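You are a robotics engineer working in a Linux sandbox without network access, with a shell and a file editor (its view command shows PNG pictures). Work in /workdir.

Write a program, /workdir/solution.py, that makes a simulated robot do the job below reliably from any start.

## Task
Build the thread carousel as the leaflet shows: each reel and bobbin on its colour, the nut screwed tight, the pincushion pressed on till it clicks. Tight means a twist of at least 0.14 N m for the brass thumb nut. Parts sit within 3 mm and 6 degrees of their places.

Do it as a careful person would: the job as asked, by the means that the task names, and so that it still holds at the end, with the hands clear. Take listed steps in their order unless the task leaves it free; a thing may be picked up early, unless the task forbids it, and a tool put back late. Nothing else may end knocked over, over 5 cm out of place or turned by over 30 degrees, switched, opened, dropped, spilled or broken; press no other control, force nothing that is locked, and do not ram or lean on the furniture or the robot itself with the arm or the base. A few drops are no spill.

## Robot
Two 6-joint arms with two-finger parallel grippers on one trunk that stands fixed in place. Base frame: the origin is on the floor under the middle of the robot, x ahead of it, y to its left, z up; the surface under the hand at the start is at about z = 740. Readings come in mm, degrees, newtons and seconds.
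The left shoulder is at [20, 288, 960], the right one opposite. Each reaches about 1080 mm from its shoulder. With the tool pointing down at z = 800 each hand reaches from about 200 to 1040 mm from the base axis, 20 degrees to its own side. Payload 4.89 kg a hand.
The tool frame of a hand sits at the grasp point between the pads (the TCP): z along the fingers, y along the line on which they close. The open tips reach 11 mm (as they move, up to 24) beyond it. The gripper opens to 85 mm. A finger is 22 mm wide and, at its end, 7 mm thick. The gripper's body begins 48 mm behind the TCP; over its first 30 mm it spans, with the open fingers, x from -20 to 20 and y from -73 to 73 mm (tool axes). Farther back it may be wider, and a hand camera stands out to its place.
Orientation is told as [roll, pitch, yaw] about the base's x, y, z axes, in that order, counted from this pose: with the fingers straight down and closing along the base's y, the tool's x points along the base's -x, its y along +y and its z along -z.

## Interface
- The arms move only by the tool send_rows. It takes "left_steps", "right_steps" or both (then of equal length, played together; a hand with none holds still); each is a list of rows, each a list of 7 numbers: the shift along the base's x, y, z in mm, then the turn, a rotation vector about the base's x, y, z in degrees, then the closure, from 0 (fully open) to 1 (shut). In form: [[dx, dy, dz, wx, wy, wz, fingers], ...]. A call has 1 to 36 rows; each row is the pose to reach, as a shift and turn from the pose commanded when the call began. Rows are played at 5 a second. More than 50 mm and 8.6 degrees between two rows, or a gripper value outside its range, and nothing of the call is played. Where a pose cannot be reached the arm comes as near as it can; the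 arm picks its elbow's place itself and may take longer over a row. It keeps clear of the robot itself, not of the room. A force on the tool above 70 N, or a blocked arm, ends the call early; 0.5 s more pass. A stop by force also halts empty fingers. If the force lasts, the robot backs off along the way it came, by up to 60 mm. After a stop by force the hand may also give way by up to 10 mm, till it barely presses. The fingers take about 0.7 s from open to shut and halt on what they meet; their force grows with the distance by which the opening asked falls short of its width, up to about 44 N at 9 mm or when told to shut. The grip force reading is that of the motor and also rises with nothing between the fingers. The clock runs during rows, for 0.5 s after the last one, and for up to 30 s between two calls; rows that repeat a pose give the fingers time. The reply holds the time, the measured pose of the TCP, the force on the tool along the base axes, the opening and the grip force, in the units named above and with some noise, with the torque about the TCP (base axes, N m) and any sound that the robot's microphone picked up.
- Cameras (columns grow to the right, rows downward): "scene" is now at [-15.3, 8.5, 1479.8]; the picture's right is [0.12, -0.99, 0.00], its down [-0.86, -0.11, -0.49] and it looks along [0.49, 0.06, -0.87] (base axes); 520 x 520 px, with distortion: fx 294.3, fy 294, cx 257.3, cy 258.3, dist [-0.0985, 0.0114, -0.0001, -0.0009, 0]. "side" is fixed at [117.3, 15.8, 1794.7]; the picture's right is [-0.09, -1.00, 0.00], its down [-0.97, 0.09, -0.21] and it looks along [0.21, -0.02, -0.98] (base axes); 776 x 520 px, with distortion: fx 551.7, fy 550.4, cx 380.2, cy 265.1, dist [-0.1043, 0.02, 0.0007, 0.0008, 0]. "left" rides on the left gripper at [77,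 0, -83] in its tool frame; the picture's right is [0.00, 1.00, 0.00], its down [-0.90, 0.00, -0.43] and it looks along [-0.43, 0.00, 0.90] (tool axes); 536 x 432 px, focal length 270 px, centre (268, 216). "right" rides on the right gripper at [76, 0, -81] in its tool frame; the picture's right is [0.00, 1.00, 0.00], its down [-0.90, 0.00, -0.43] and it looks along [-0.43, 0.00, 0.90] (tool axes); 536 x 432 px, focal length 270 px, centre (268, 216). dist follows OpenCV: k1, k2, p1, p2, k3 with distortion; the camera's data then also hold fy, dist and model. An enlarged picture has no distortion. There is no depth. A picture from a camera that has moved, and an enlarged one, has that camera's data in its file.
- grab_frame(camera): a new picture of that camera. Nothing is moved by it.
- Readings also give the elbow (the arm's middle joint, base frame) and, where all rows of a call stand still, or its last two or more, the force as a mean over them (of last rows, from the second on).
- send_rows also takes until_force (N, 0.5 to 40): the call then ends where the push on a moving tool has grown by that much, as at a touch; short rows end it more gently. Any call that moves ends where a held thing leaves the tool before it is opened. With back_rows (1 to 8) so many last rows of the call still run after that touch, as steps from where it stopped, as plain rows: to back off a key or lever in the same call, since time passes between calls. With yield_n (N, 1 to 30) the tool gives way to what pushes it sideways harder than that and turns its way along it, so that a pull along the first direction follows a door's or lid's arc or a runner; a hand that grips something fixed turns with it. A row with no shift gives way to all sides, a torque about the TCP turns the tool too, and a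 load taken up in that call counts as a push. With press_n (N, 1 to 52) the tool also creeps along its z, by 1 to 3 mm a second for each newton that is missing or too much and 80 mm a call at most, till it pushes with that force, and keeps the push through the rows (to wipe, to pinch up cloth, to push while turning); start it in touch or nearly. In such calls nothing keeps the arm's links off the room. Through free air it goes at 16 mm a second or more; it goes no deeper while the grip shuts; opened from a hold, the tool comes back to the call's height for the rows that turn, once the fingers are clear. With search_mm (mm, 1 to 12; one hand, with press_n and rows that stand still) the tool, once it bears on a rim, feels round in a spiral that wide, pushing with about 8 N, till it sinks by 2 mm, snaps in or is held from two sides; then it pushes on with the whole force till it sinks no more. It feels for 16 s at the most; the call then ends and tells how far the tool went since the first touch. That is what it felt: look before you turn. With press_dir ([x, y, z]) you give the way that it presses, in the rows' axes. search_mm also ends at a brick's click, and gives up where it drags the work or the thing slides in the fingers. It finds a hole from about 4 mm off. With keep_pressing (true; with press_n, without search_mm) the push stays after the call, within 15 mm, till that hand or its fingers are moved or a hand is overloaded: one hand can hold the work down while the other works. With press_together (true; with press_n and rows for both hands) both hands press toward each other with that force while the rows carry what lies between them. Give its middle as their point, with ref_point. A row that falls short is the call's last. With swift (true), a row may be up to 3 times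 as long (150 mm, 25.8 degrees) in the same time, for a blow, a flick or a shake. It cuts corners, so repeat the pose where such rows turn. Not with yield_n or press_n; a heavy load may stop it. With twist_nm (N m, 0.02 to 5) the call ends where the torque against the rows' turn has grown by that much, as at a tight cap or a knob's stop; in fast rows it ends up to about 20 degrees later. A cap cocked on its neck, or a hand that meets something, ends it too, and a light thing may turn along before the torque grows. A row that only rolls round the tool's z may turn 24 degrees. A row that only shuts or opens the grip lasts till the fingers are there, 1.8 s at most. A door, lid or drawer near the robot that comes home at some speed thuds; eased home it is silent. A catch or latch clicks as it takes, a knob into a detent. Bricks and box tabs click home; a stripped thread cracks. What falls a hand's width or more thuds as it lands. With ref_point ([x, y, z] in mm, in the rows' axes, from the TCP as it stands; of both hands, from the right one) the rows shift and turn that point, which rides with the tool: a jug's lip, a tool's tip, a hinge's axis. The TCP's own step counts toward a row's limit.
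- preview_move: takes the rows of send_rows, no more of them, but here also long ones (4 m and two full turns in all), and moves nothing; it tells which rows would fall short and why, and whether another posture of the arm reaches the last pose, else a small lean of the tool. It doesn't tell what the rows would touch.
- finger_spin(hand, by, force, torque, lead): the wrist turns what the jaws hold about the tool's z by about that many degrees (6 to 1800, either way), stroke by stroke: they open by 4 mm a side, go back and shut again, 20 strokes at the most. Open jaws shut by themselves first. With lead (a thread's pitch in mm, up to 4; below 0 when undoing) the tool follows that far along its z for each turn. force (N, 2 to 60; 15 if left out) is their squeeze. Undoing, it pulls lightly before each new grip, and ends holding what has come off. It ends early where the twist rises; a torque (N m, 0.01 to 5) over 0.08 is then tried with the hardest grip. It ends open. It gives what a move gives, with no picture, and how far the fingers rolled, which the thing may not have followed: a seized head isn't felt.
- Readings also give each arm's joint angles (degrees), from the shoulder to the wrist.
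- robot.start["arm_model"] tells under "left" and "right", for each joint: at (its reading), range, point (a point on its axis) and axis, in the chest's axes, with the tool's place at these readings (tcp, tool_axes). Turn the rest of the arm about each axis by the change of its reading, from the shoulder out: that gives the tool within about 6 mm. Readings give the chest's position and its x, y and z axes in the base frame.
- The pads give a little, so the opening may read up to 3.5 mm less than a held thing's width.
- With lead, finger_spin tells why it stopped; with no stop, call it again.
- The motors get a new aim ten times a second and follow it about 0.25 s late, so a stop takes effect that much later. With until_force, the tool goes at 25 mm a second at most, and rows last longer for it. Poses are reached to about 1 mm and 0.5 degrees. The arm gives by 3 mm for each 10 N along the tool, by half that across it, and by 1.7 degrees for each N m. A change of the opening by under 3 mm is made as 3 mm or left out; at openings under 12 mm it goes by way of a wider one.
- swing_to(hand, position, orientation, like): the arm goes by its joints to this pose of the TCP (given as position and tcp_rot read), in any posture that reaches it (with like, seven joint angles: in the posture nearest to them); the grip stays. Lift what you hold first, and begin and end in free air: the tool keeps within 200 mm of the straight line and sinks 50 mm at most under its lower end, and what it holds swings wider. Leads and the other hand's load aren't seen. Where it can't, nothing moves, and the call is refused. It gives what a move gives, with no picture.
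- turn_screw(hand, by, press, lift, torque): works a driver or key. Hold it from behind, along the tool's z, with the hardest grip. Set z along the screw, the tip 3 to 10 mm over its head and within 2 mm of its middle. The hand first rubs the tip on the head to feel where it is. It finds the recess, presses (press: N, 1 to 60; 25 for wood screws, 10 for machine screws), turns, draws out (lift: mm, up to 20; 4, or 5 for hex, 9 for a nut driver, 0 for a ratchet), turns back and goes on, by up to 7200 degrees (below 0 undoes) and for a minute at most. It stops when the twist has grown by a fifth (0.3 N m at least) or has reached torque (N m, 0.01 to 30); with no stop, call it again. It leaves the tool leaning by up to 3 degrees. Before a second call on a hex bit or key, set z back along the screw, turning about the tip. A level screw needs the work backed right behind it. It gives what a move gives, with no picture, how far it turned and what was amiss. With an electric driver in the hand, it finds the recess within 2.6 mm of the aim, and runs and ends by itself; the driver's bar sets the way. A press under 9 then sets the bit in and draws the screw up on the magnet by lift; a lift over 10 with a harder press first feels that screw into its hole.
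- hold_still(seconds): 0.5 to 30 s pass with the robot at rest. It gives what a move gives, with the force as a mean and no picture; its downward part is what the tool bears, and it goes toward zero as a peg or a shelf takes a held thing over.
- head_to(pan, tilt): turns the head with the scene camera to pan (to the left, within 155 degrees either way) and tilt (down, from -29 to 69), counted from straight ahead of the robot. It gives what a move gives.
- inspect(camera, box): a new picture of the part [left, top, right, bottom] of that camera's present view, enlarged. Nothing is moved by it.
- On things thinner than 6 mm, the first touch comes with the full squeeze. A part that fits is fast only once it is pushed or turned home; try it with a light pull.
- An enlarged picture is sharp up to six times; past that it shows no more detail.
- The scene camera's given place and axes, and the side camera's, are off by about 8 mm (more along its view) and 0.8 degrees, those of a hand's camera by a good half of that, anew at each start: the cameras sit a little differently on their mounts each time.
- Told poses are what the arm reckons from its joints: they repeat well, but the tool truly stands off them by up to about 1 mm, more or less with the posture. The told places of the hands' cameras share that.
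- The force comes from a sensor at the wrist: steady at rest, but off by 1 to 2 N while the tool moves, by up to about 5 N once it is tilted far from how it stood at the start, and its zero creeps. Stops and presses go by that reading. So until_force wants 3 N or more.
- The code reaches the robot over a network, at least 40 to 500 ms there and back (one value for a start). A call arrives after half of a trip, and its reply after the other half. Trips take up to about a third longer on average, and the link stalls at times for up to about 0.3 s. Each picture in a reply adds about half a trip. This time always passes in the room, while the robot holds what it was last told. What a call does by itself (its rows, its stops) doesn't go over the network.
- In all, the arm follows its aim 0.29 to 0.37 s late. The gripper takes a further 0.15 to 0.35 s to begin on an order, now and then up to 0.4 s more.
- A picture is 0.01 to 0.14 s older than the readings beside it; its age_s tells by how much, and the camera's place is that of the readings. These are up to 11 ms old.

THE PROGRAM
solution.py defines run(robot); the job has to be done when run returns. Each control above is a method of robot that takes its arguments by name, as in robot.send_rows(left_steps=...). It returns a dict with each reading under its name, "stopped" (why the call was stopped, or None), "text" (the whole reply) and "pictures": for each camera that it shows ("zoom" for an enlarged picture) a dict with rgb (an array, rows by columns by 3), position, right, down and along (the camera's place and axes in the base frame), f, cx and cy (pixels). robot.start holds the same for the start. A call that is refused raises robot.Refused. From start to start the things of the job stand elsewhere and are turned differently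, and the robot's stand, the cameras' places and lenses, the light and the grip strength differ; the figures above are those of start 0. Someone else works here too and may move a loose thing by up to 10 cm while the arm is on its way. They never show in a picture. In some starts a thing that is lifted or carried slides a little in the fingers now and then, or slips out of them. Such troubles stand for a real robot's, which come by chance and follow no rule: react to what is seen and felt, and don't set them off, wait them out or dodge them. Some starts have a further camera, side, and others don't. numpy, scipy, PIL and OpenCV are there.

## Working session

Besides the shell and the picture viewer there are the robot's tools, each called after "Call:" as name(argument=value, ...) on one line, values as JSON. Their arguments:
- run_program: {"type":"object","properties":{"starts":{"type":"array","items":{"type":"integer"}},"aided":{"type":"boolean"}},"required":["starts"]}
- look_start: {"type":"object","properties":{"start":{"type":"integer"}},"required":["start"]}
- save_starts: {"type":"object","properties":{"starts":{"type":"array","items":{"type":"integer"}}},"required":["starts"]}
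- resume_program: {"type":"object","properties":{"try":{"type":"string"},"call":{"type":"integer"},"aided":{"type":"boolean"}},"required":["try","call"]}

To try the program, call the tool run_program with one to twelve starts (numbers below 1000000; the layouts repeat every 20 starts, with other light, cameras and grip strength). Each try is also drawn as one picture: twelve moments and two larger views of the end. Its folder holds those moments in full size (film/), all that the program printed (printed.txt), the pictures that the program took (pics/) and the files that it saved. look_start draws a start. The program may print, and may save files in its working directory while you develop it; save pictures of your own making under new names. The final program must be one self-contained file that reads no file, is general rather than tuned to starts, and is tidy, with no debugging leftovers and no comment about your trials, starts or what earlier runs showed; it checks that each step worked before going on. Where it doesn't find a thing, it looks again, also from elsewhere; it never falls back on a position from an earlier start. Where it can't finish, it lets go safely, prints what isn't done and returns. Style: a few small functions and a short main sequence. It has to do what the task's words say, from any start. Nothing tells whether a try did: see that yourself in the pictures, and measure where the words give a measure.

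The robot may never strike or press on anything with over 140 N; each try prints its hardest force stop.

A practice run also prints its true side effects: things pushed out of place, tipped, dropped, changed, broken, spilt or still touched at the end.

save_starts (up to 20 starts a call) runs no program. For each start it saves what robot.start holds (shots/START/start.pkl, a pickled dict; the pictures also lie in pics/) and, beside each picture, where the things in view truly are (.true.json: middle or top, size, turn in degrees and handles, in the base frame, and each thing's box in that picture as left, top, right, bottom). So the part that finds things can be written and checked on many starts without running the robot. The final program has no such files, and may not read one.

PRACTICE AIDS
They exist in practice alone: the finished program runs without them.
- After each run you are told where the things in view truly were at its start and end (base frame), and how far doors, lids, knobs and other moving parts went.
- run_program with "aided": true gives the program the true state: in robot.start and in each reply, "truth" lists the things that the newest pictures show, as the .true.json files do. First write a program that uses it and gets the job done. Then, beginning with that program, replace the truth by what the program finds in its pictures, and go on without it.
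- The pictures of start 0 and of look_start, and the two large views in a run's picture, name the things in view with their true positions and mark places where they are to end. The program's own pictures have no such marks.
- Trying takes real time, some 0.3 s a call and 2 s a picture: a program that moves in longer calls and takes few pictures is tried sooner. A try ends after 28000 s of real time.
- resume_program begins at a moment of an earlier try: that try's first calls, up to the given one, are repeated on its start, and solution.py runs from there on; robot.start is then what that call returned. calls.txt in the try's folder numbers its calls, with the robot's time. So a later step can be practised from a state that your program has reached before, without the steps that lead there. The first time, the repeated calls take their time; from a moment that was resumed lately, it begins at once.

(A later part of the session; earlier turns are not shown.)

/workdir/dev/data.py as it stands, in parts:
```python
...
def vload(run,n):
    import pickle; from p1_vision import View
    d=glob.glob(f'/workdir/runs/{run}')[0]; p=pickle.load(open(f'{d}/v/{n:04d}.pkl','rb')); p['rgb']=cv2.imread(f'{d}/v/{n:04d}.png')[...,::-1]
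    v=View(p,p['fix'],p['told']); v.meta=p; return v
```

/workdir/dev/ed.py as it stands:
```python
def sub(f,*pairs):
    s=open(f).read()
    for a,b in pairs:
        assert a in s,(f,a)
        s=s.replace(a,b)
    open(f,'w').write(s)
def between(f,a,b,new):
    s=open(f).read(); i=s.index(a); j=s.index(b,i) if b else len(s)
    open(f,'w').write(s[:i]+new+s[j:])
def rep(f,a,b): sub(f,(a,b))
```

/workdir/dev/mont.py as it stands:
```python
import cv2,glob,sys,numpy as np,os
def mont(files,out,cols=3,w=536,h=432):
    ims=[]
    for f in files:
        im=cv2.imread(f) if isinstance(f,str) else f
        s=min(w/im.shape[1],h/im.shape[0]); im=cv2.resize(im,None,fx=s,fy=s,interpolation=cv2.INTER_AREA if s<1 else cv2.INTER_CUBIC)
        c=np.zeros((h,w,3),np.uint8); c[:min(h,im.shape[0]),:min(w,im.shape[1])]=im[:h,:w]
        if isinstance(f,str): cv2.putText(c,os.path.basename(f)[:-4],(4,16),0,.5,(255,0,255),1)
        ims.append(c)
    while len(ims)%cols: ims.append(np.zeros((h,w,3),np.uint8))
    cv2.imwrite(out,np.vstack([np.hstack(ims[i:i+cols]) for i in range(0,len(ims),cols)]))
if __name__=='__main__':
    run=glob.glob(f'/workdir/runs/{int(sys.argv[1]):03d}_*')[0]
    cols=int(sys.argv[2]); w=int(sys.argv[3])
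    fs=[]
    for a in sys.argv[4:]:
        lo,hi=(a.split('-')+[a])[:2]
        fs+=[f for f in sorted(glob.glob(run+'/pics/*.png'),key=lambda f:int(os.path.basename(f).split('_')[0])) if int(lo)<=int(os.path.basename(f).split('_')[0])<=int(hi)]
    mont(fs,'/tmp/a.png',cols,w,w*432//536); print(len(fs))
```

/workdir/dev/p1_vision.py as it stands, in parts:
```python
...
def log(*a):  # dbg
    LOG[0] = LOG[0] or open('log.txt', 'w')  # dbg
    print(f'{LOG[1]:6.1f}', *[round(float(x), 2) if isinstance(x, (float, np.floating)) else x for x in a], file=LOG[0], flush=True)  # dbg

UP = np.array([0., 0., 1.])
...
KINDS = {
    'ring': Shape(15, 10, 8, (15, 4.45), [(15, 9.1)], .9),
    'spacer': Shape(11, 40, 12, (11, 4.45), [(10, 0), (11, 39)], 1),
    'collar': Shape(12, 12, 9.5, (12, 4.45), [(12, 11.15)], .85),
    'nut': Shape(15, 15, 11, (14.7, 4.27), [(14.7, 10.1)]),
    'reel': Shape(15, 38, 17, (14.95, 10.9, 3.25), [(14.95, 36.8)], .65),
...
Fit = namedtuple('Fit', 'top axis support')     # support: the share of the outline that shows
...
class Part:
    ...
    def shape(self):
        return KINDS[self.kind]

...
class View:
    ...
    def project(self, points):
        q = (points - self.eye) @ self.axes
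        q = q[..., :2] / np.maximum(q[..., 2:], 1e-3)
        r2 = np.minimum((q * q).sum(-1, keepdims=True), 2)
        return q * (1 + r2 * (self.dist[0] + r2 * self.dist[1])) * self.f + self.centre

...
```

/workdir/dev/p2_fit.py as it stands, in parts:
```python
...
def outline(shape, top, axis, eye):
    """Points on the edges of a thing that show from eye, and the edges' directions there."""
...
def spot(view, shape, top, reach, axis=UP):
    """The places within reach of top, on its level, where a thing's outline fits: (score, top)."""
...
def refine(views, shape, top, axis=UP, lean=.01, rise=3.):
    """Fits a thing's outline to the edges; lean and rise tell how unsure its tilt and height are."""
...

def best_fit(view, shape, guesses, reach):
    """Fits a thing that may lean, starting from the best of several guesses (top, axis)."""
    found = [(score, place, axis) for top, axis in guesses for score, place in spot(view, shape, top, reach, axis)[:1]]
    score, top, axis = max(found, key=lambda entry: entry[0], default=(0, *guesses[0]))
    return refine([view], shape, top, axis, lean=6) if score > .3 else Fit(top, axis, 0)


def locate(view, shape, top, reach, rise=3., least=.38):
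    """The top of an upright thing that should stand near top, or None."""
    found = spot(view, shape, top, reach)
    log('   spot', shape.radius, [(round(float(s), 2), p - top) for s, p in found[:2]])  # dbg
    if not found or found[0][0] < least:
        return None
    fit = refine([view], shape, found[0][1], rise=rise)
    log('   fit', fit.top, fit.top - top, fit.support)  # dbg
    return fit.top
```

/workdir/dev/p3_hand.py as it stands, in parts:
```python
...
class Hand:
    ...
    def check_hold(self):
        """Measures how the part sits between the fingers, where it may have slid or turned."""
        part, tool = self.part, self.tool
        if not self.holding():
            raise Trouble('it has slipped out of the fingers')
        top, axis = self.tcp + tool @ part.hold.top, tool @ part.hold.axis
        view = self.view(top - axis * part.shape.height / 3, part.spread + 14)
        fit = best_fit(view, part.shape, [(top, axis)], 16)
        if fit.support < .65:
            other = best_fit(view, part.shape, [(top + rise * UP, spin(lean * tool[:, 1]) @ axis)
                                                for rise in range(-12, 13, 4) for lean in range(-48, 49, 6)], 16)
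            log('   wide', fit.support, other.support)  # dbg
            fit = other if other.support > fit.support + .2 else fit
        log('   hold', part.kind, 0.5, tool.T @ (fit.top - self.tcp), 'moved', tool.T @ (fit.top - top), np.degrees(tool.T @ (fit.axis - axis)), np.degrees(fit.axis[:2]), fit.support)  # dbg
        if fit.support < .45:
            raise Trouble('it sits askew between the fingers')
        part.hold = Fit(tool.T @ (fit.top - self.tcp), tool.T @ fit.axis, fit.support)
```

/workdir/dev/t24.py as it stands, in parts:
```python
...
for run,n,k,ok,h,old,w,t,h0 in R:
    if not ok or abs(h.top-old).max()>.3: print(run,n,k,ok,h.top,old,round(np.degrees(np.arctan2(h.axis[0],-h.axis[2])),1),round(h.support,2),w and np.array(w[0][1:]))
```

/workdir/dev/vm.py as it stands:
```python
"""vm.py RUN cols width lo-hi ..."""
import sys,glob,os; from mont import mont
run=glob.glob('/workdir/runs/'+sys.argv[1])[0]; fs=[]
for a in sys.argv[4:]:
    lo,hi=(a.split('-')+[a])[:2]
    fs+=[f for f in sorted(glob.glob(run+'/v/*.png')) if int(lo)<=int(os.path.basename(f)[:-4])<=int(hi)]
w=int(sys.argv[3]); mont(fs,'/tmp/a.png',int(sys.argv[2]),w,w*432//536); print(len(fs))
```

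```bash
cd /workdir; echo 33; awk '/STEP the purple bobbin/{f=1} /TROUBLE/{if(f){print; exit}} f' runs/020_start33/log.txt | cut -c1-200; echo 37;  awk '/STEP the yellow bobbin/{f=1} /TROUBLE/{if(f){print; exit}} f' runs/020_start37/log.txt | cut -c1-200; echo 30; awk '$1>800 && $1<807' runs/020_start30/log.txt | cut -c1-200; grep -E "wheel|STEP the .* reel|STEP the spacer" runs/020_start33/log.txt | head -14
```

```text
33
 669.7 STEP the purple bobbin
 669.7    choose left 5.45 1.91 [600.35 142.71 880.03] 30.0 0.0
 669.7    choose left 5.44 1.92 [603.85 144.73 882.33] 30.0 20.0
 669.7    choose left 4.98 2.38 [596.85 140.69 882.33] 30.0 -20.0
 669.7    choose right 6.53 1.91 [600.35 142.71 880.03] 30.0 0.0
 669.7    choose right 7.89 1.27 [603.85 140.69 882.33] -30.0 20.0
 669.7    choose right 5.73 1.27 [603.85 140.69 882.33] 150.0 -20.0
 669.7    choose right 6.53 99.0 [ 662.84 -236.13  771.11] 150.0 0
 669.7   FETCH right
 669.7    choose right 0.0 99.0 [ 599.49 -196.86  980.  ] 150.0 0
 673.6   move right [ 599.49 -196.86  980.  ] 150.0 0 err [-0.09 -0.34 -0.1 ] [ 0.2  0.2 -0.2] F [-0.1  0.1 -0.5] w 28.5 
 673.6    pic 418
 673.6    spot 10.25 [(0.71, array([ 0.11, -0.32,  0.  ])), (0.18, array([6.81, 3.21, 0.  ]))]
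 673.6    fit [ 663.09 -236.38  756.58] [ 0.25 -0.25 -0.  ] 0.72
 673.6    choose right 6.53 1.91 [600.35 142.71 880.03] 30.0 0.0
 673.6    choose right 7.89 1.27 [603.85 140.69 882.33] -30.0 20.0
 673.6    choose right 5.73 1.27 [603.85 140.69 882.33] 150.0 -20.0
 673.6    choose right 41.53 99.0 [ 663.09 -236.38  777.63] 150.0 0
 676.9   move right [ 663.09 -236.38  809.23] 150.0 0 err [-0.19 -0.42 -0.03] [ 0.2  0.2 -0.2] F [ 0.   0.3 -0.6] w 28.5 
 676.9    pic 420
 676.9    spot 10.25 [(0.7, array([ 0.02, -0.03,  0.  ])), (0.21, array([ 2.58, -5.01,  0.  ]))]
 676.9    fit [ 663.88 -236.85  758.16] [ 0.79 -0.47  1.58] 0.8
 679.0   move right [ 663.88 -236.85  791.81] 150.0 0 err [-0.38 -0.15 -0.41] [ 0.2  0.2 -0.2] F [0.4 0.1 0.1] w 28.5 
 681.2   move right [ 663.88 -236.85  779.21] 150.0 0 err [ 0.02 -0.05 -0.11] [ 0.2  0.2 -0.2] F [-0.1  0.3  0.1] w 28.5 
 682.8 TEXT 423 send_rows ['stopped in row 1 (right hand): the held thing left the tool; the commanded pose is now the measured one']
 684.1 TROUBLE the purple bobbin the fingers did not close on it
37
 634.5 STEP the yellow bobbin
 634.5    choose left 4.27 2.85 [426.7   41.39 880.03] -10.0 0.0
 634.5    choose left 5.6 2.0 [429.3   38.3  882.33] -50.0 20.0
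 634.5    choose left 4.36 2.76 [422.72  42.1  882.33] -10.0 -20.0
 634.5    choose right 4.74 2.85 [426.7   41.39 880.03] 130.0 0.0
 634.5    choose right 4.92 2.2 [428.09  45.19 882.33] 70.0 20.0
 634.5    choose right 5.32 2.76 [422.72  42.1  882.33] -10.0 -20.0
 634.5    choose right 4.75 29.59 [ 453.81 -392.4   766.75] 80.0 0
 634.5   FETCH right
 634.5    choose right 0.0 99.0 [ 468.21 -314.37  980.  ] 80.0 0
 638.8   move right [ 468.21 -314.37  980.  ] 80.0 0 err [ 0.19 -0.63 -0.1 ] [ 0.2 -0.1 -0.1] F [-0.4  1.4  0. ] w 29.1 
 638.8    pic 361
 638.8    spot 10.25 [(0.79, array([0.07, 0.07, 0.  ])), (0.16, array([ 4.98, -5.39,  0.  ]))]
 638.8    fit [ 453.92 -392.3   752.23] [0.11 0.09 0.01] 1.0
 638.8    choose right 4.75 2.85 [426.7   41.39 880.03] 130.0 0.0
 638.8    choose right 4.92 2.2 [428.09  45.19 882.33] 70.0 20.0
 638.8    choose right 5.32 2.76 [422.72  42.1  882.33] -10.0 -20.0
 638.8    choose right 4.75 29.48 [ 453.92 -392.3   766.75] 80.0 0
 642.4   move right [ 453.92 -392.3   798.35] 80.0 0 err [-0.22  0.3   0.25] [ 0.2  0.  -0.1] F [-0.6  1.1 -0.1] w 29.1 
 642.4    pic 363
 642.4    spot 10.25 [(0.73, array([-0.13, -0.29,  0.  ])), (0.24, array([1.  , 4.81, 0.  ]))]
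 642.4    fit [ 453.67 -393.14  753.26] [-0.25 -0.83  1.04] 0.9
 644.6   move right [ 453.67 -393.14  780.39] 80.0 0 err [ 0.63 -0.06  0.11] [ 0.2  0.  -0.1] F [-0.3  1.6  0. ] w 29.1 
 646.1   move right [ 453.67 -393.14  767.79] 80.0 0 err [0.33 0.04 9.01] [ 0.1  0.  -0.1] F [-0.8  1.4  0.2] w 29.1 STOP
 646.1 TROUBLE the yellow bobbin the hand touched something on its way down
30
 804.3   move right [757.28 169.87 995.57] 30.0 -19.46 err [ 0.12  0.13 -0.27] [ 0.2  -0.04 -0.3 ] F [0.5 0.  0.2] w 20.5 
 804.3    pic 414
 804.3    wheel -91.98 (np.float64(270.0), np.float32(0.508539))
 804.3    spot 13.1 [(0.54, array([-0.68, -0.28,  0.  ])), (0.13, array([-4.64,  8.26,  0.  ]))]
 804.3    fit [760.24 173.16 853.44] [-0.6  -0.27 -0.06] 0.75
 806.5   move right [756.03 170.79 931.73] 30.0 -19.46 err [ 0.47 -0.19  0.07] [ 0.2  -0.04 -0.3 ] F [0.7 0.2 0.4] w 20.5 
 806.5    pic 416
 806.5    spot 13.1 [(0.34, array([ 0.18, -0.06,  0.  ]))]
 806.5 TROUBLE the yellow bobbin its peg is no longer where it was
 806.5    choose right 0.0 29.58 [656.26  32.37 770.29] 30.0 -19.46
 141.5 STEP the red reel
 164.7    wheel 150.0 (np.float64(150.0), np.float32(0.6327639))
 180.9 STEP the orange reel
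 200.4    wheel 149.12 (np.float64(149.5), np.float32(0.5913141))
 216.8 STEP the yellow reel
 236.4    wheel -210.85 (np.float64(149.5), np.float32(0.54368144))
 252.9 STEP the green reel
 273.3    wheel -209.92 (np.float64(150.5), np.float32(0.54746085))
 290.1 STEP the blue reel
 310.0    wheel -207.97 (np.float64(152.0), np.float32(0.4142717))
 326.6 STEP the purple reel
 347.2    wheel -207.57 (np.float64(150.5), np.float32(0.3730173))
 363.7 STEP the spacer
 515.9    wheel 85.5 (np.float64(85.5), np.float32(0.6412173))
```

```bash
cd /workdir/dev; python3 - <<'E'
from mont import mont
import glob
f=lambda r,n:f'/workdir/runs/{r}/v/{n:04d}.png'
mont([f('020_start33',418),f('020_start33',420),f('020_start37',361),f('020_start37',363),f('020_start37',495),f('020_start37',497),f('020_start30',414),f('020_start30',416)],'/tmp/a.png',4,450,362)
E
cd ..; awk '$1>684 && $1<760' runs/020_start33/log.txt | grep -E "move|TEXT|hold|seated|FETCH|fit" | cut -c1-190 | tail -32; awk '$1>330 && $1<486' runs/020_start30/log.txt | grep -E "STEP|TEXT|hold|wide|seated|FETCH|STOP|TROUB|part |pic" | cut -c1-190
```

```text
 699.8   move left [ 400.    576.72 1060.  ] 0 0 err [-0.1  -0.22 -0.1 ] [ 0.  -0.1 -0.1] F [-0.7  0.4 -0.6] w 30.1 
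 702.4   move right [ 525.28 -150.86  997.96] 0 13.5 err [-0.08  0.46 -0.36] [0.  0.  0.2] F [-0.2 -0.1 -0.1] w 84.8 
 705.9   move right [ 534.3  -276.04  990.  ] 75 -12.5 err [ 0.2  -0.16  0.1 ] [-0.2  0.   0.2] F [-0.1  0.1 -0.5] w 84.8 
 709.3   move right [ 575.63 -150.86  986.03] 0 0 err [-0.73 -0.24 -0.13] [-0.2 -0.2  0.2] F [-0.4 -0.2 -0.3] w 84.8 
 712.7   move right [529.32 -21.84 990.  ] -75 -12.5 err [-0.32  0.24 -0.3 ] [-0.1 -0.1  0. ] F [-0.1 -0.1 -0.1] w 84.8 
 712.7   FETCH right
 718.1   move right [ 674.72 -301.55  980.  ] -80.0 0 err [0.08 0.55 0.4 ] [-0.1 -0.2  0. ] F [-0.4  0.1 -0.5] w 28.2 
 718.1    fit [ 665.25 -227.98  757.01] [ 1.16 -0.2   0.03] 0.93
 721.6   move right [ 665.25 -227.98  809.23] -90.0 0 err [0.35 0.08 0.07] [0.1 0.  0. ] F [-0.5  0.3 -0.2] w 28.2 
 721.6    fit [ 665.36 -228.06  757.77] [ 0.11 -0.08  0.76] 0.9
 723.7   move right [ 665.36 -228.06  790.98] -90.0 0 err [ 0.04  0.16 -0.18] [0.1 0.  0. ] F [0. 0. 0.] w 28.2 
 725.9   move right [ 665.36 -228.06  778.38] -90.0 0 err [-0.16  0.16 -0.48] [0.1 0.  0. ] F [-0.1  0.1 -0.4] w 28.2 
 729.0   move right [ 665.3  -227.98  790.29] -90.0 0.0 err [-0.1   0.08 -0.09] [0.1 0.  0. ] F [-0.4  0.  -0.8] w 20.5 
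 731.0   move right [ 665.28 -227.97  980.  ] -90.0 0.0 err [0.02 0.17 0.  ] [0.1 0.  0. ] F [ 0.1 -0.3 -1. ] w 20.5 
 731.0    hold bobbin 0.5 [-0.56  0.01 21.48] moved [-0.3  -0.11  0.94] [ 0.64 -0.25  0.  ] [-0.25  0.64] 0.88
 734.4   move right [600.35 141.49 980.51] -110.0 0.64 err [-0.15 -0.19 -0.61] [-0.3   0.16  0.2 ] F [-0.1 -0.3 -0.5] w 20.5 
 734.4    fit [599.99 143.18 853.46] [-0.51  1.41 -0.04] 0.74
 735.9 TEXT 451 send_rows ['stopped in row 3 (right hand): the held thing left the tool; the commanded pose is now the measured one']
 735.9   move right [599.84 142.9  935.58] -110.0 0.64 err [-0.04 -0.6   1.12] [-0.1   0.16 -0.3 ] F [-0.1  0.   0. ] w 9.9 STOP
 737.2   move right [599.8  142.3  980.64] -110.3 0.8 err [ 0.    0.   -0.04] [ 0.   0.1 -0. ] F [ 0.  -0.1 -1.1] w 9.9 
 737.2    fit [600.67 144.5  867.23] [0.17 2.72 1.73] 0.86
 737.2   FETCH left
 743.1   move right [ 400.   -413.28 1060.  ] 0 0 err [-0.4   0.58 -0.7 ] [0.  0.2 0.1] F [ 0.2  0.3 -0.7] w 9.9 
 746.1   move left [674.19 325.75 980.  ] 0.0 0 err [-0.59 -0.05  0.2 ] [ 0.2  0.  -0.1] F [-0.6  0.8  0.4] w 32.6 
 746.1    fit [593.59 325.03 756.58] [-0.07 -0.12  0.03] 0.86
 749.7   move left [593.59 325.03 802.54] 0.0 0 err [-0.49  0.57  0.46] [ 0.2  0.  -0.1] F [-0.2  0.2  0.4] w 32.6 
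 749.7    fit [594.43 325.45 756.78] [0.83 0.42 0.2 ] 0.9
 751.8   move left [594.43 325.45 783.74] 0.0 0 err [-0.63  0.45  0.36] [ 0.2  0.  -0.1] F [-0.6  0.4  0.3] w 32.6 
 754.0   move left [594.43 325.45 771.24] 0.0 0 err [-0.53  0.45  0.36] [ 0.2  0.  -0.1] F [-0.3  0.8  0.1] w 32.6 
 757.1   move left [594.24 325.61 783.37] -0.04 -0.0 err [-0.44  0.19 -0.27] [ 0.2   0.   -0.06] F [-0.2  0.6 -0.3] w 24.0 
 759.1   move left [594.15 325.65 980.  ] -0.05 -0.0 err [0.15 0.05 0.5 ] [-0.3  -0.1  -0.05] F [-0.7  0.4 -0.6] w 24.0 
 759.1    hold collar 0.5 [-0.63  0.05 15.18] moved [-0.1   0.55  0.36] [-0.38  0.26  0.  ] [0.28 0.76] 0.94
 330.9    pic 178
 330.9 STEP the blue reel
 330.9   FETCH right
 341.1    pic 181
 350.2    pic 184
 361.0    pic 190
 361.0    hold reel 0.5 [-0.42  0.03  9.63] moved [ 0.02 -0.18 -0.38] [-0.18  0.38  0.07] [ 0.19 -0.09] 0.88
 377.7   move right [596.74 114.78 781.89] 0.0 -20.19 err [ 0.16 -0.18  5.61] [ 0.2  -0.11 -0.2 ] F [ 0.6 -0.2  0.6] w 29.1 STOP
 383.1   FETCH left
 391.7    pic 200
 395.4    pic 202
 406.1    pic 208
 406.1    hold reel 0.5 [ 0.56 -0.    6.32] moved [ 0.12 -0.27 -0.2 ] [-0.23  0.24  0.  ] [0.34 0.34] 0.94
 410.1    pic 210
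 412.5    pic 212
 414.3    pic 214
 414.3    hold reel 0.5 [ 0.59 -0.02  6.27] moved [ 0.03 -0.02 -0.04] [-0.04  0.01  0.  ] [0.18 0.2 ] 0.94
 423.3   move left [751.49 199.02 815.28] -70.0 -0.37 err [0.11 0.08 5.12] [ 0.4  -0.23  0.4 ] F [ 0.8 -0.2  1. ] w 29.1 STOP
 423.3    seated 0 0.12
 428.6    pic 222
 428.6 STEP the purple reel
 428.6   FETCH right
 437.8    pic 225
 441.3    pic 227
 452.2    pic 233
 452.2    wide 0 0.67
 452.2    hold reel 0.5 [-1.96 -0.4  -1.84] moved [ -1.79   0.15 -12.07] [-20.79  -0.06  13.2 ] [24.05  0.05] 0.67
 470.8   move right [600.37 115.16 787.32] 0.0 -44.82 err [0.43 0.14 3.88] [ 0.   -0.18  0.2 ] F [0.5 0.5 1.6] w 29.1 STOP
 476.2   FETCH left
 484.5    pic 243
 484.5 TROUBLE the purple reel it is no longer where it was
```

View /tmp/a.png

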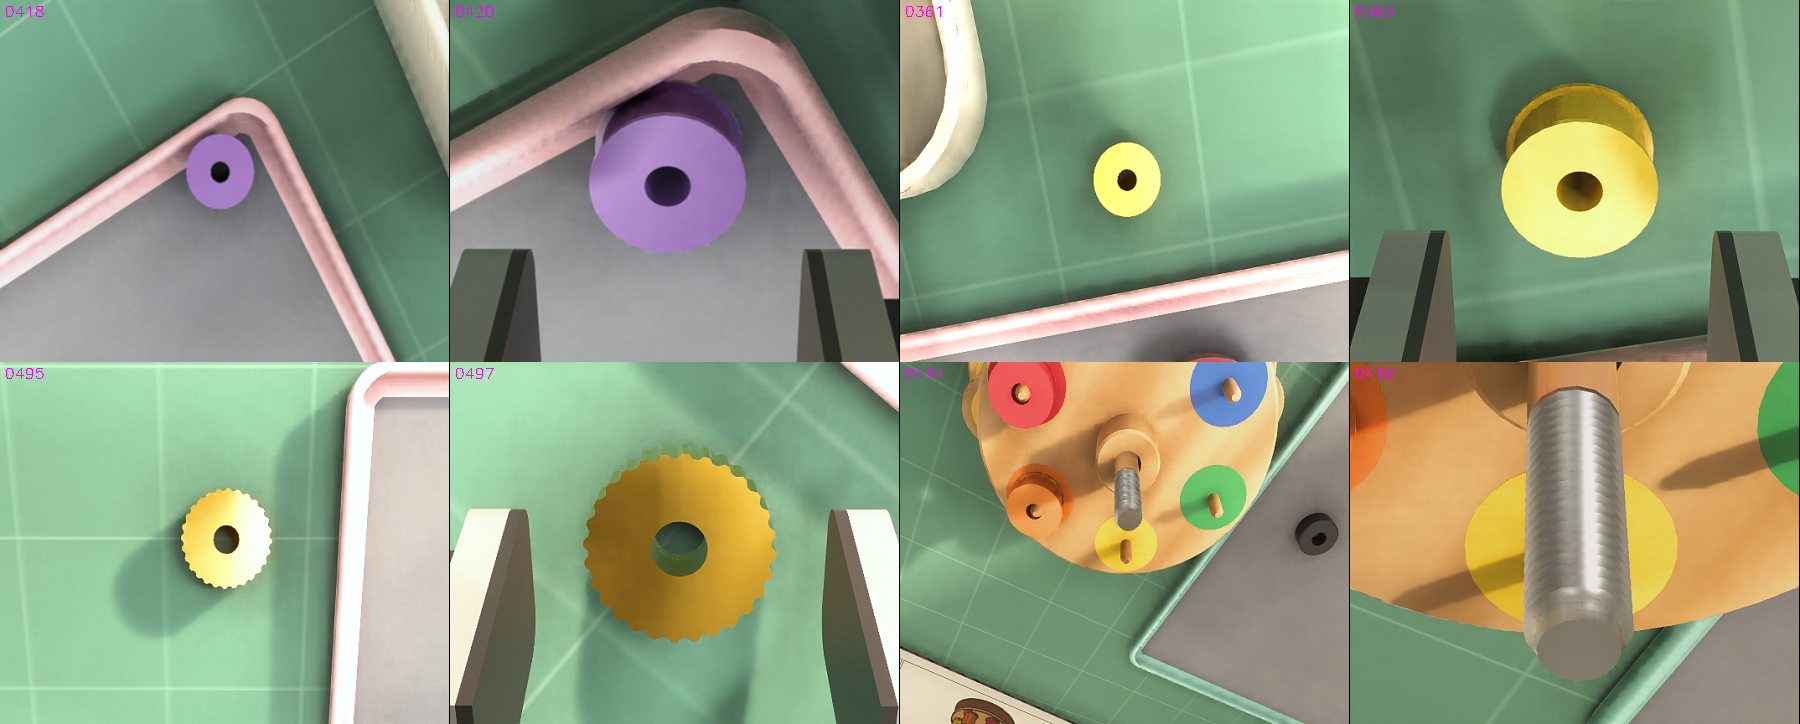

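```bash
cd /workdir/dev; cat > t25.py <<'E'
import glob,re,numpy as np,collections
from p1_vision import KINDS
D=collections.defaultdict(list)
for d in sorted(glob.glob('/workdir/runs/019*')+glob.glob('/workdir/runs/020*')):
    f=[];on=False
    for l in open(d+'/log.txt'):
        if 'STEP' in l: step=l.split('STEP')[1].strip()
        if 'FETCH' in l: f=[];on=True
        if 'TROUBLE' in l: on=False
        if on and ' fit [' in l:
            f.append(np.array(l.split('[')[1].split(']')[0].split(),float))
            if len(f)==2:
                on=False; k=next(k for k in KINDS if step.endswith(k)); z=np.array([f[0][2],f[1][2]])-KINDS[k].height-740
                D[k].append(z-(5 if z.mean()>2.9 else 0))
for k,v in D.items():
    v=np.array(v); print(k,len(v),'mean',v.mean(0).round(2),'sd',v.std(0).round(2),'min',v.min(0).round(1),'max',v.max(0).round(1))
E
python3 t25.py; python3 vm.py 020_start30 4 450 225-233 243; grep -A8 "STEP the purple reel" ../runs/020_start30/log.txt | head -3;  awk '$1>437 && $1<453' ../runs/020_start30/log.txt | cut -c1-170
```

```text
ring 47 mean [-0.25 -0.09] sd [0.51 0.36] min [-1.7 -1.4] max [1.  0.9]
large turntable 30 mean [-0.58 -1.14] sd [0.52 0.46] min [-1.5 -2.8] max [ 0.9 -0.2]
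reel 141 mean [0.34 0.56] sd [0.52 0.54] min [-0.8 -1.2] max [2.2 2.1]
spacer 23 mean [-0.56  0.07] sd [0.54 0.37] min [-1.4 -0.9] max [0.6 0.7]
small turntable 23 mean [-0.27  0.34] sd [0.53 0.33] min [-1.4 -0.5] max [0.6 0.9]
bobbin 141 mean [0.08 1.16] sd [0.61 0.4 ] min [-1.8  0.1] max [1.5 2.3]
collar 24 mean [-0.6   0.05] sd [0.66 0.39] min [-1.8 -0.7] max [0.8 1. ]
nut 22 mean [-1.04  0.45] sd [0.62 0.82] min [-2.5 -1. ] max [0.5 2.5]
pincushion 21 mean [1.14 1.48] sd [0.83 0.64] min [-0.2  0.6] max [3.2 3.3]
4
 428.6 STEP the purple reel
 428.6    choose left 5.56 1.8 [699.16 198.45 820.55] -100.0 0.0
 428.6    choose left 1.99 6.09 [695.55 197.13 822.9 ] -160.0 20.0
 437.8   move right [ 849.59 -167.88  980.  ] 0.0 0 err [ 0.01  0.48 -0.7 ] [0.  0.  0.3] F [-0.4 -0.5 -0.7] w 38.4 
 437.8    pic 225
 437.8    spot 15 [(0.76, array([ 0.21, -0.41,  0.  ])), (0.24, array([ 6.97, -4.76,  0.  ]))]
 437.8    fit [ 772.07 -169.19  783.51] [ 0.25 -0.41 -0.09] 0.96
 437.8    choose right 3.18 6.1 [695.37 197.78 822.9 ] -170.0 20.0
 437.8    choose right 1.15 6.09 [695.55 197.13 822.9 ] 20.0 -20.0
 437.8    choose right 7.15 12.7 [ 768.22 -169.19  792.41] 0.0 -20
 441.3   move right [ 768.22 -169.19  831.41] 0.0 -20 err [-0.02 -0.21 -0.61] [0.1 0.  0.2] F [0.6 0.1 0.6] w 38.4 
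 441.3    pic 227
 441.3    spot 15 [(0.67, array([-0.73,  0.42,  0.  ]))]
 441.3    fit [ 771.36 -168.81  783.44] [-0.7   0.38 -0.07] 0.96
 443.8   move right [ 767.51 -168.81  812.34] 0.0 -20 err [-0.31  0.21  0.06] [0.1 0.  0.2] F [ 0.7 -0.1  0.5] w 38.4 
 446.8   move right [ 767.51 -168.81  792.34] 0.0 -20 err [0.29 0.51 0.46] [0.1 0.  0.2] F [0.6 0.2 0.3] w 38.4 
 450.1   move right [ 767.6  -168.63  804.55] 0.07 -20.0 err [-0.1  -0.07  0.15] [ 0.1  -0.    0.13] F [ 0.6 -0.4  0. ] w 29.1 
 452.2   move right [ 767.58 -168.64  996.  ] 0.1 -20.0 err [-0.18  0.14 -0.1 ] [ 0.1 -0.   0.1] F [0.4 0.1 0. ] w 29.1 
 452.2    pic 233
 452.2    wide 0 0.67
 452.2    hold reel 0.5 [-1.96 -0.4  -1.84] moved [ -1.79   0.15 -12.07] [-20.79  -0.06  13.2 ] [24.05  0.05] 0.67
 452.2    choose right 0.0 27.69 [600.37 115.16 775.32] 0.0 -44.82
```

View /tmp/a.png

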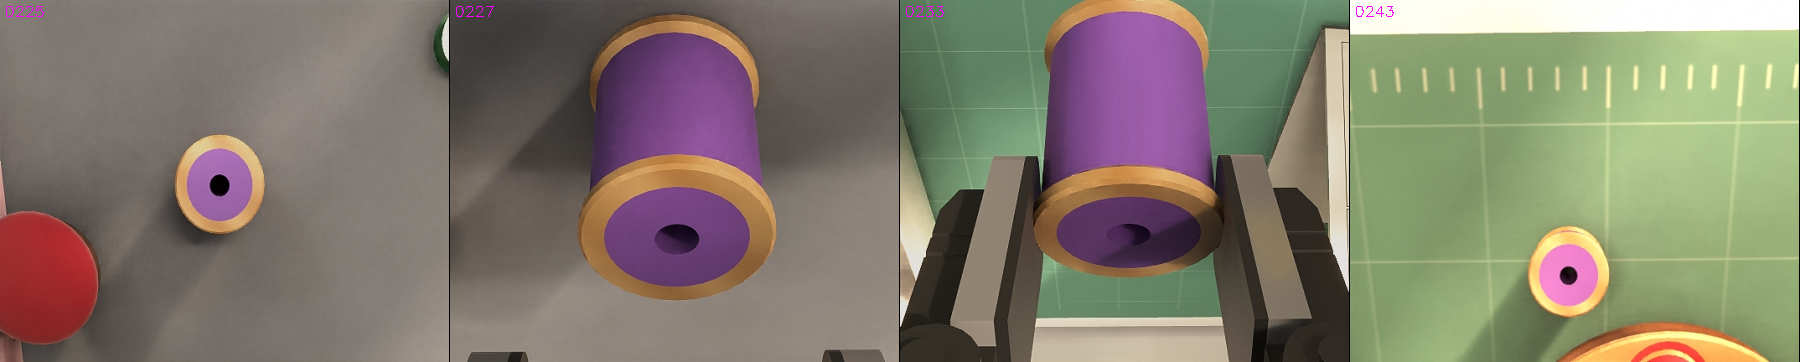

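```bash
cd /workdir/dev; cat > t26.py <<'E'
from p5_steps import *; from data import vload
for run,n in (('020_start30',233),('020_start30',190),('019_start11',None)):
    if not n: break
    v=vload(run,n); m=v.meta; sh=KINDS[m['kind']]; T=m['tool']; top=m['tcp']+T@m['hold'][0]; ax=T@m['hold'][1]
    print([(round(float(s),2),p-top) for s,p in spot(v,sh,top,16,ax)[:3]])
    f=refine([v],sh,top,ax,lean=6); print('direct',T.T@(f.top-top),np.degrees(f.axis[:2]),f.support)
    for rise in (-8,-4,0,4,8):
        s,p=spot(v,sh,top+rise*UP,16,ax)[0]; f=refine([v],sh,p,ax,lean=6); print(rise,round(float(s),2),p-top,T.T@(f.top-top),np.degrees(f.axis[:2]),f.support)
    im=v.rgb.astype(np.uint8)[...,::-1].copy()
    for p in v.project(outline(sh,top,ax,v.eye)[0]): cv2.circle(im,tuple(p.round().astype(int)),1,(255,255,0),-1)
    cv2.imwrite(f'/tmp/h{n}.png',im)
cv2.imwrite('/tmp/a.png',np.hstack([cv2.imread('/tmp/h233.png'),cv2.imread('/tmp/h190.png')]))
E
python3 t26.py
```

```text
[(0.26, array([-7.05,  0.6 ,  0.  ])), (0.16, array([0.39, 0.5 , 0.  ])), (0.15, array([-10.88,   4.98,   0.  ]))]
direct [ 0.78  0.98 -1.16] [0.25 1.49] 0.3184963
-8 0.37 [ 7.44  0.82 -8.  ] [-3.18  0.82  8.74] [-0.3   0.43] 0.65178806
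-4 0.42 [ 0.65  0.59 -4.  ] [1.87 0.54 2.57] [ 2.6  -0.01] 0.8178716
0 0.26 [-7.05  0.6   0.  ] [3.8  0.52 1.14] [-0.88 -0.07] 0.49215835
4 0.19 [-11.97   0.57   4.  ] [ 4.98  0.48 -1.81] [-4.54  0.16] 0.39182997
8 0.18 [-5.02  1.66  8.  ] [ 2.39  1.78 -9.53] [-1.59  0.22] 0.2884749
[(0.56, array([ 0.49, -0.14,  0.  ])), (0.15, array([-1.35,  7.36,  0.  ])), (0.13, array([-6.17,  3.26,  0.  ]))]
direct [ 0.02 -0.18 -0.38] [ 0.19 -0.09] 0.8825526
-8 0.28 [14.25  1.22 -8.  ] [-9.01  0.93 10.33] [ 0.76 -3.03] 0.32877374
-4 0.36 [ 7.88  0.42 -4.  ] [-5.28  0.07  5.74] [-2.71  0.33] 0.66957814
0 0.56 [ 0.49 -0.14  0.  ] [ 0.02 -0.18 -0.38] [ 0.19 -0.09] 0.87815726
4 0.3 [-7.04 -0.55  4.  ] [ 0.03 -0.19 -0.39] [ 0.19 -0.09] 0.87751013
8 0.27 [-14.09   1.12   8.  ] [ 10.88   1.22 -12.68] [ 0.12 -1.24] 0.32167333
```

View /tmp/a.png

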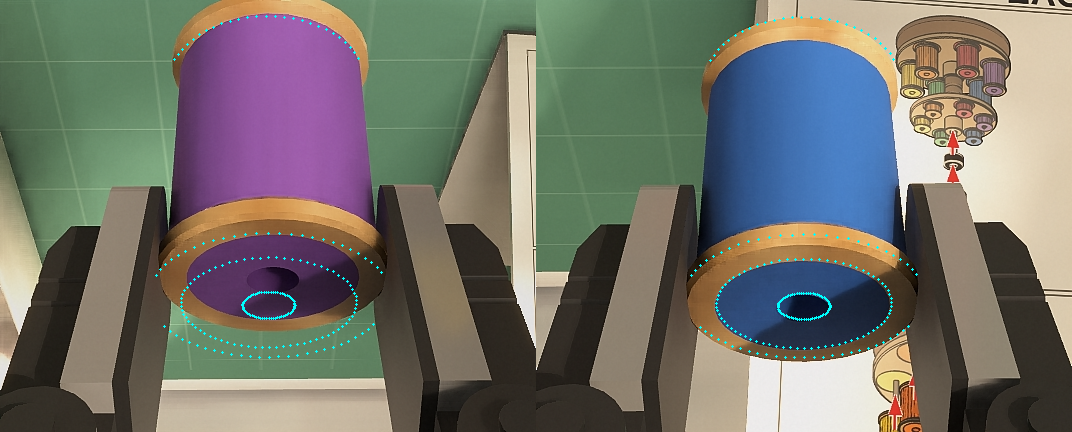

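```bash
cd /workdir/dev; cat > e1.py <<'E'
from ed import rep, between
between('p2_fit.py', "def best_fit(", "def locate(", '''def best_fit(view, shape, guesses, reach):
    """Fits a thing that may lean, starting from the likeliest of several guesses (top, axis)."""
    found = sorted(((score, place, axis) for top, axis in guesses
                    for score, place in spot(view, shape, top, reach, axis)[:1]), key=lambda entry: -entry[0])
    fits = [refine([view], shape, place, axis, lean=6) for score, place, axis in found[:6]
            if score > max(.25, .75 * found[0][0])]
    return max(fits, key=lambda fit: fit.support - .03 * fits.index(fit), default=Fit(*guesses[0], 0))


''')
rep('p2_fit.py', '''    return max(fits, key=lambda fit: fit.support - .03 * fits.index(fit), default=Fit(*guesses[0], 0))
''', '''    return max(enumerate(fits or [Fit(*guesses[0], 0)]), key=lambda entry: entry[1].support - .03 * entry[0])[1]
''')
rep('p3_hand.py', "top - axis * part.shape.height / 3, part.spread + 14)", "top - axis * part.shape.height / 2, part.spread + 15)")
rep('p3_hand.py', "[(top, axis)], 16)", "[(top - slide * axis, axis) for slide in (0, 3, 6)], 16)")
E
python3 e1.py; sed -i "s#runs/019\*#runs/0[12][90]*#; s#Pool(4)#Pool(2)#; s#>.3: print#>.45: print#" t24.py; time OMP_NUM_THREADS=1 python3 t24.py
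```

```text
939 2
wide 42 time 9.78521414
010_start0 42 bobbin 1 [-0.58 -0.01 15.72] [-1.01  0.04 16.37] 0.6 0.94 []
010_start0 66 nut 1 [ 0.13  0.01 13.64] [-0.63  0.26 14.76] 0.3 0.71 []
010_start0 88 pincushion 1 [-2.41  0.07 10.17] [-2.03  0.06  8.37] 0.8 0.78 []
010_start0 125 spacer 1 [ 0.59  0.06 10.68] [-0.35  0.07 12.88] -0.2 0.98 []
019_start10 430 bobbin 1 [ 1.16 -0.01 18.8 ] [ 1.43 -0.02 18.04] 67.0 0.89 [0.51 0.89]
019_start10 435 bobbin 1 [ 1.16 -0.02 18.8 ] [ 1.28 -0.04 18.3 ] 66.9 0.89 [0.52 0.89]
019_start10 445 bobbin 1 [ 1.16 -0.02 18.79] [ 1.35 -0.05 18.24] 66.9 0.88 [0.54 0.88]
019_start10 488 bobbin 1 [ 1.12 -0.04 18.59] [ 1.3  -0.07 18.07] 66.5 0.9 [0.54 0.9 ]
019_start10 493 bobbin 1 [ 1.12 -0.04 18.57] [ 1.82 -0.08 17.38] 66.4 0.88 [0.51 0.88]
019_start10 498 bobbin 1 [ 1.12 -0.04 18.58] [ 1.58 -0.08 17.68] 66.4 0.88 [0.5  0.88]
019_start10 503 bobbin 1 [ 1.12 -0.04 18.57] [ 1.74 -0.08 17.49] 66.4 0.89 [0.51 0.89]
019_start10 508 bobbin 1 [ 1.12 -0.04 18.57] [ 1.59 -0.08 17.67] 66.4 0.87 [0.54 0.87]
019_start10 513 bobbin 1 [ 1.12 -0.04 18.57] [ 1.82 -0.08 17.37] 66.4 0.88 [0.51 0.88]
019_start10 518 bobbin 1 [ 1.11 -0.04 18.57] [ 1.72 -0.08 17.5 ] 66.3 0.86 [0.52 0.86]
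019_start10 561 bobbin 1 [ 0.64 -0.07 18.66] [ 1.09 -0.11 17.69] 67.0 0.87 [0.56 0.87]
019_start10 576 bobbin 1 [ 0.61 -0.07 18.67] [ 0.81 -0.1  18.12] 67.0 0.88 [0.51 0.88]
019_start10 581 bobbin 1 [ 0.62 -0.06 18.67] [ 1.18 -0.1  17.67] 66.9 0.86 [0.51 0.86]
019_start10 586 bobbin 1 [ 0.61 -0.06 18.68] [ 1.41 -0.12 17.37] 66.9 0.86 [0.51 0.86]
019_start10 591 bobbin 1 [ 0.62 -0.06 18.66] [ 1.65 -0.12 17.05] 66.9 0.86 [0.52 0.86]
019_start10 788 pincushion 1 [0.56 0.1  8.17] [ 1.56 -0.12  7.63] 20.7 0.78 []
019_start11 478 nut 1 [-0.58 -0.05 13.52] [ 0.08 -0.11 12.7 ] 0.7 0.66 []
019_start11 538 pincushion 1 [-1.8   0.37  5.24] [0.01 0.03 5.52] -4.6 0.74 []
019_start2 312 bobbin 1 [ 0.73  0.01 19.5 ] [ 1.38  0.01 19.03] 69.2 0.94 [0.42 0.94]
019_start3 545 pincushion 1 [-5.56  0.3   5.18] [-4.01 -0.08  4.98] -4.4 0.73 []
019_start4 565 pincushion 1 [-1.88 -0.36  4.89] [-0.43  0.03  5.18] -4.9 0.72 []
019_start4 570 pincushion 1 [-1.85 -0.35  4.91] [-0.42  0.06  5.14] -4.4 0.7 []
019_start4 575 pincushion 1 [-1.78 -0.03  4.94] [-0.35  0.05  5.08] -3.5 0.73 []
019_start4 580 pincushion 1 [-1.79 -0.31  4.89] [-0.27 -0.02  5.18] -4.6 0.71 []
019_start4 585 pincushion 1 [-1.84 -0.41  4.79] [-0.39  0.03  5.09] -4.9 0.73 []
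019_start6 503 nut 1 [-0.05 -0.07 13.24] [ 0.4  -0.09 12.73] 0.5 0.73 []
019_start6 559 pincushion 1 [-1.78  0.03  4.34] [-0.49  0.03  4.74] -5.3 0.74 []
019_start9 398 bobbin 1 [-1.08 -0.02 16.3 ] [ 0.52  0.05 14.14] 0.7 0.82 []
019_start9 569 pincushion 1 [-1.17  0.56  5.41] [ 0.11 -0.15  5.29] -3.1 0.77 []
020_start25 33 ring 1 [-5.41  0.04 17.59] [-4.05  0.07 16.15] 51.2 0.89 []
020_start25 40 ring 1 [-5.37  0.05 17.49] [-4.13  0.05 16.23] 50.9 0.89 []
020_start25 461 collar 1 [-6.02  0.07 14.62] [-5.58  0.07 14.07] 0.1 0.86 []
020_start34 550 pincushion 1 [-1.93 -0.26  5.33] [-0.46 -0.03  5.57] -4.6 0.76 []
020_start38 539 pincushion 1 [-1.79  0.05  5.26] [-0.24  0.03  4.85] -3.3 0.84 []
real	2m45.399s
user	5m18.613s
sys	0m4.235s
```

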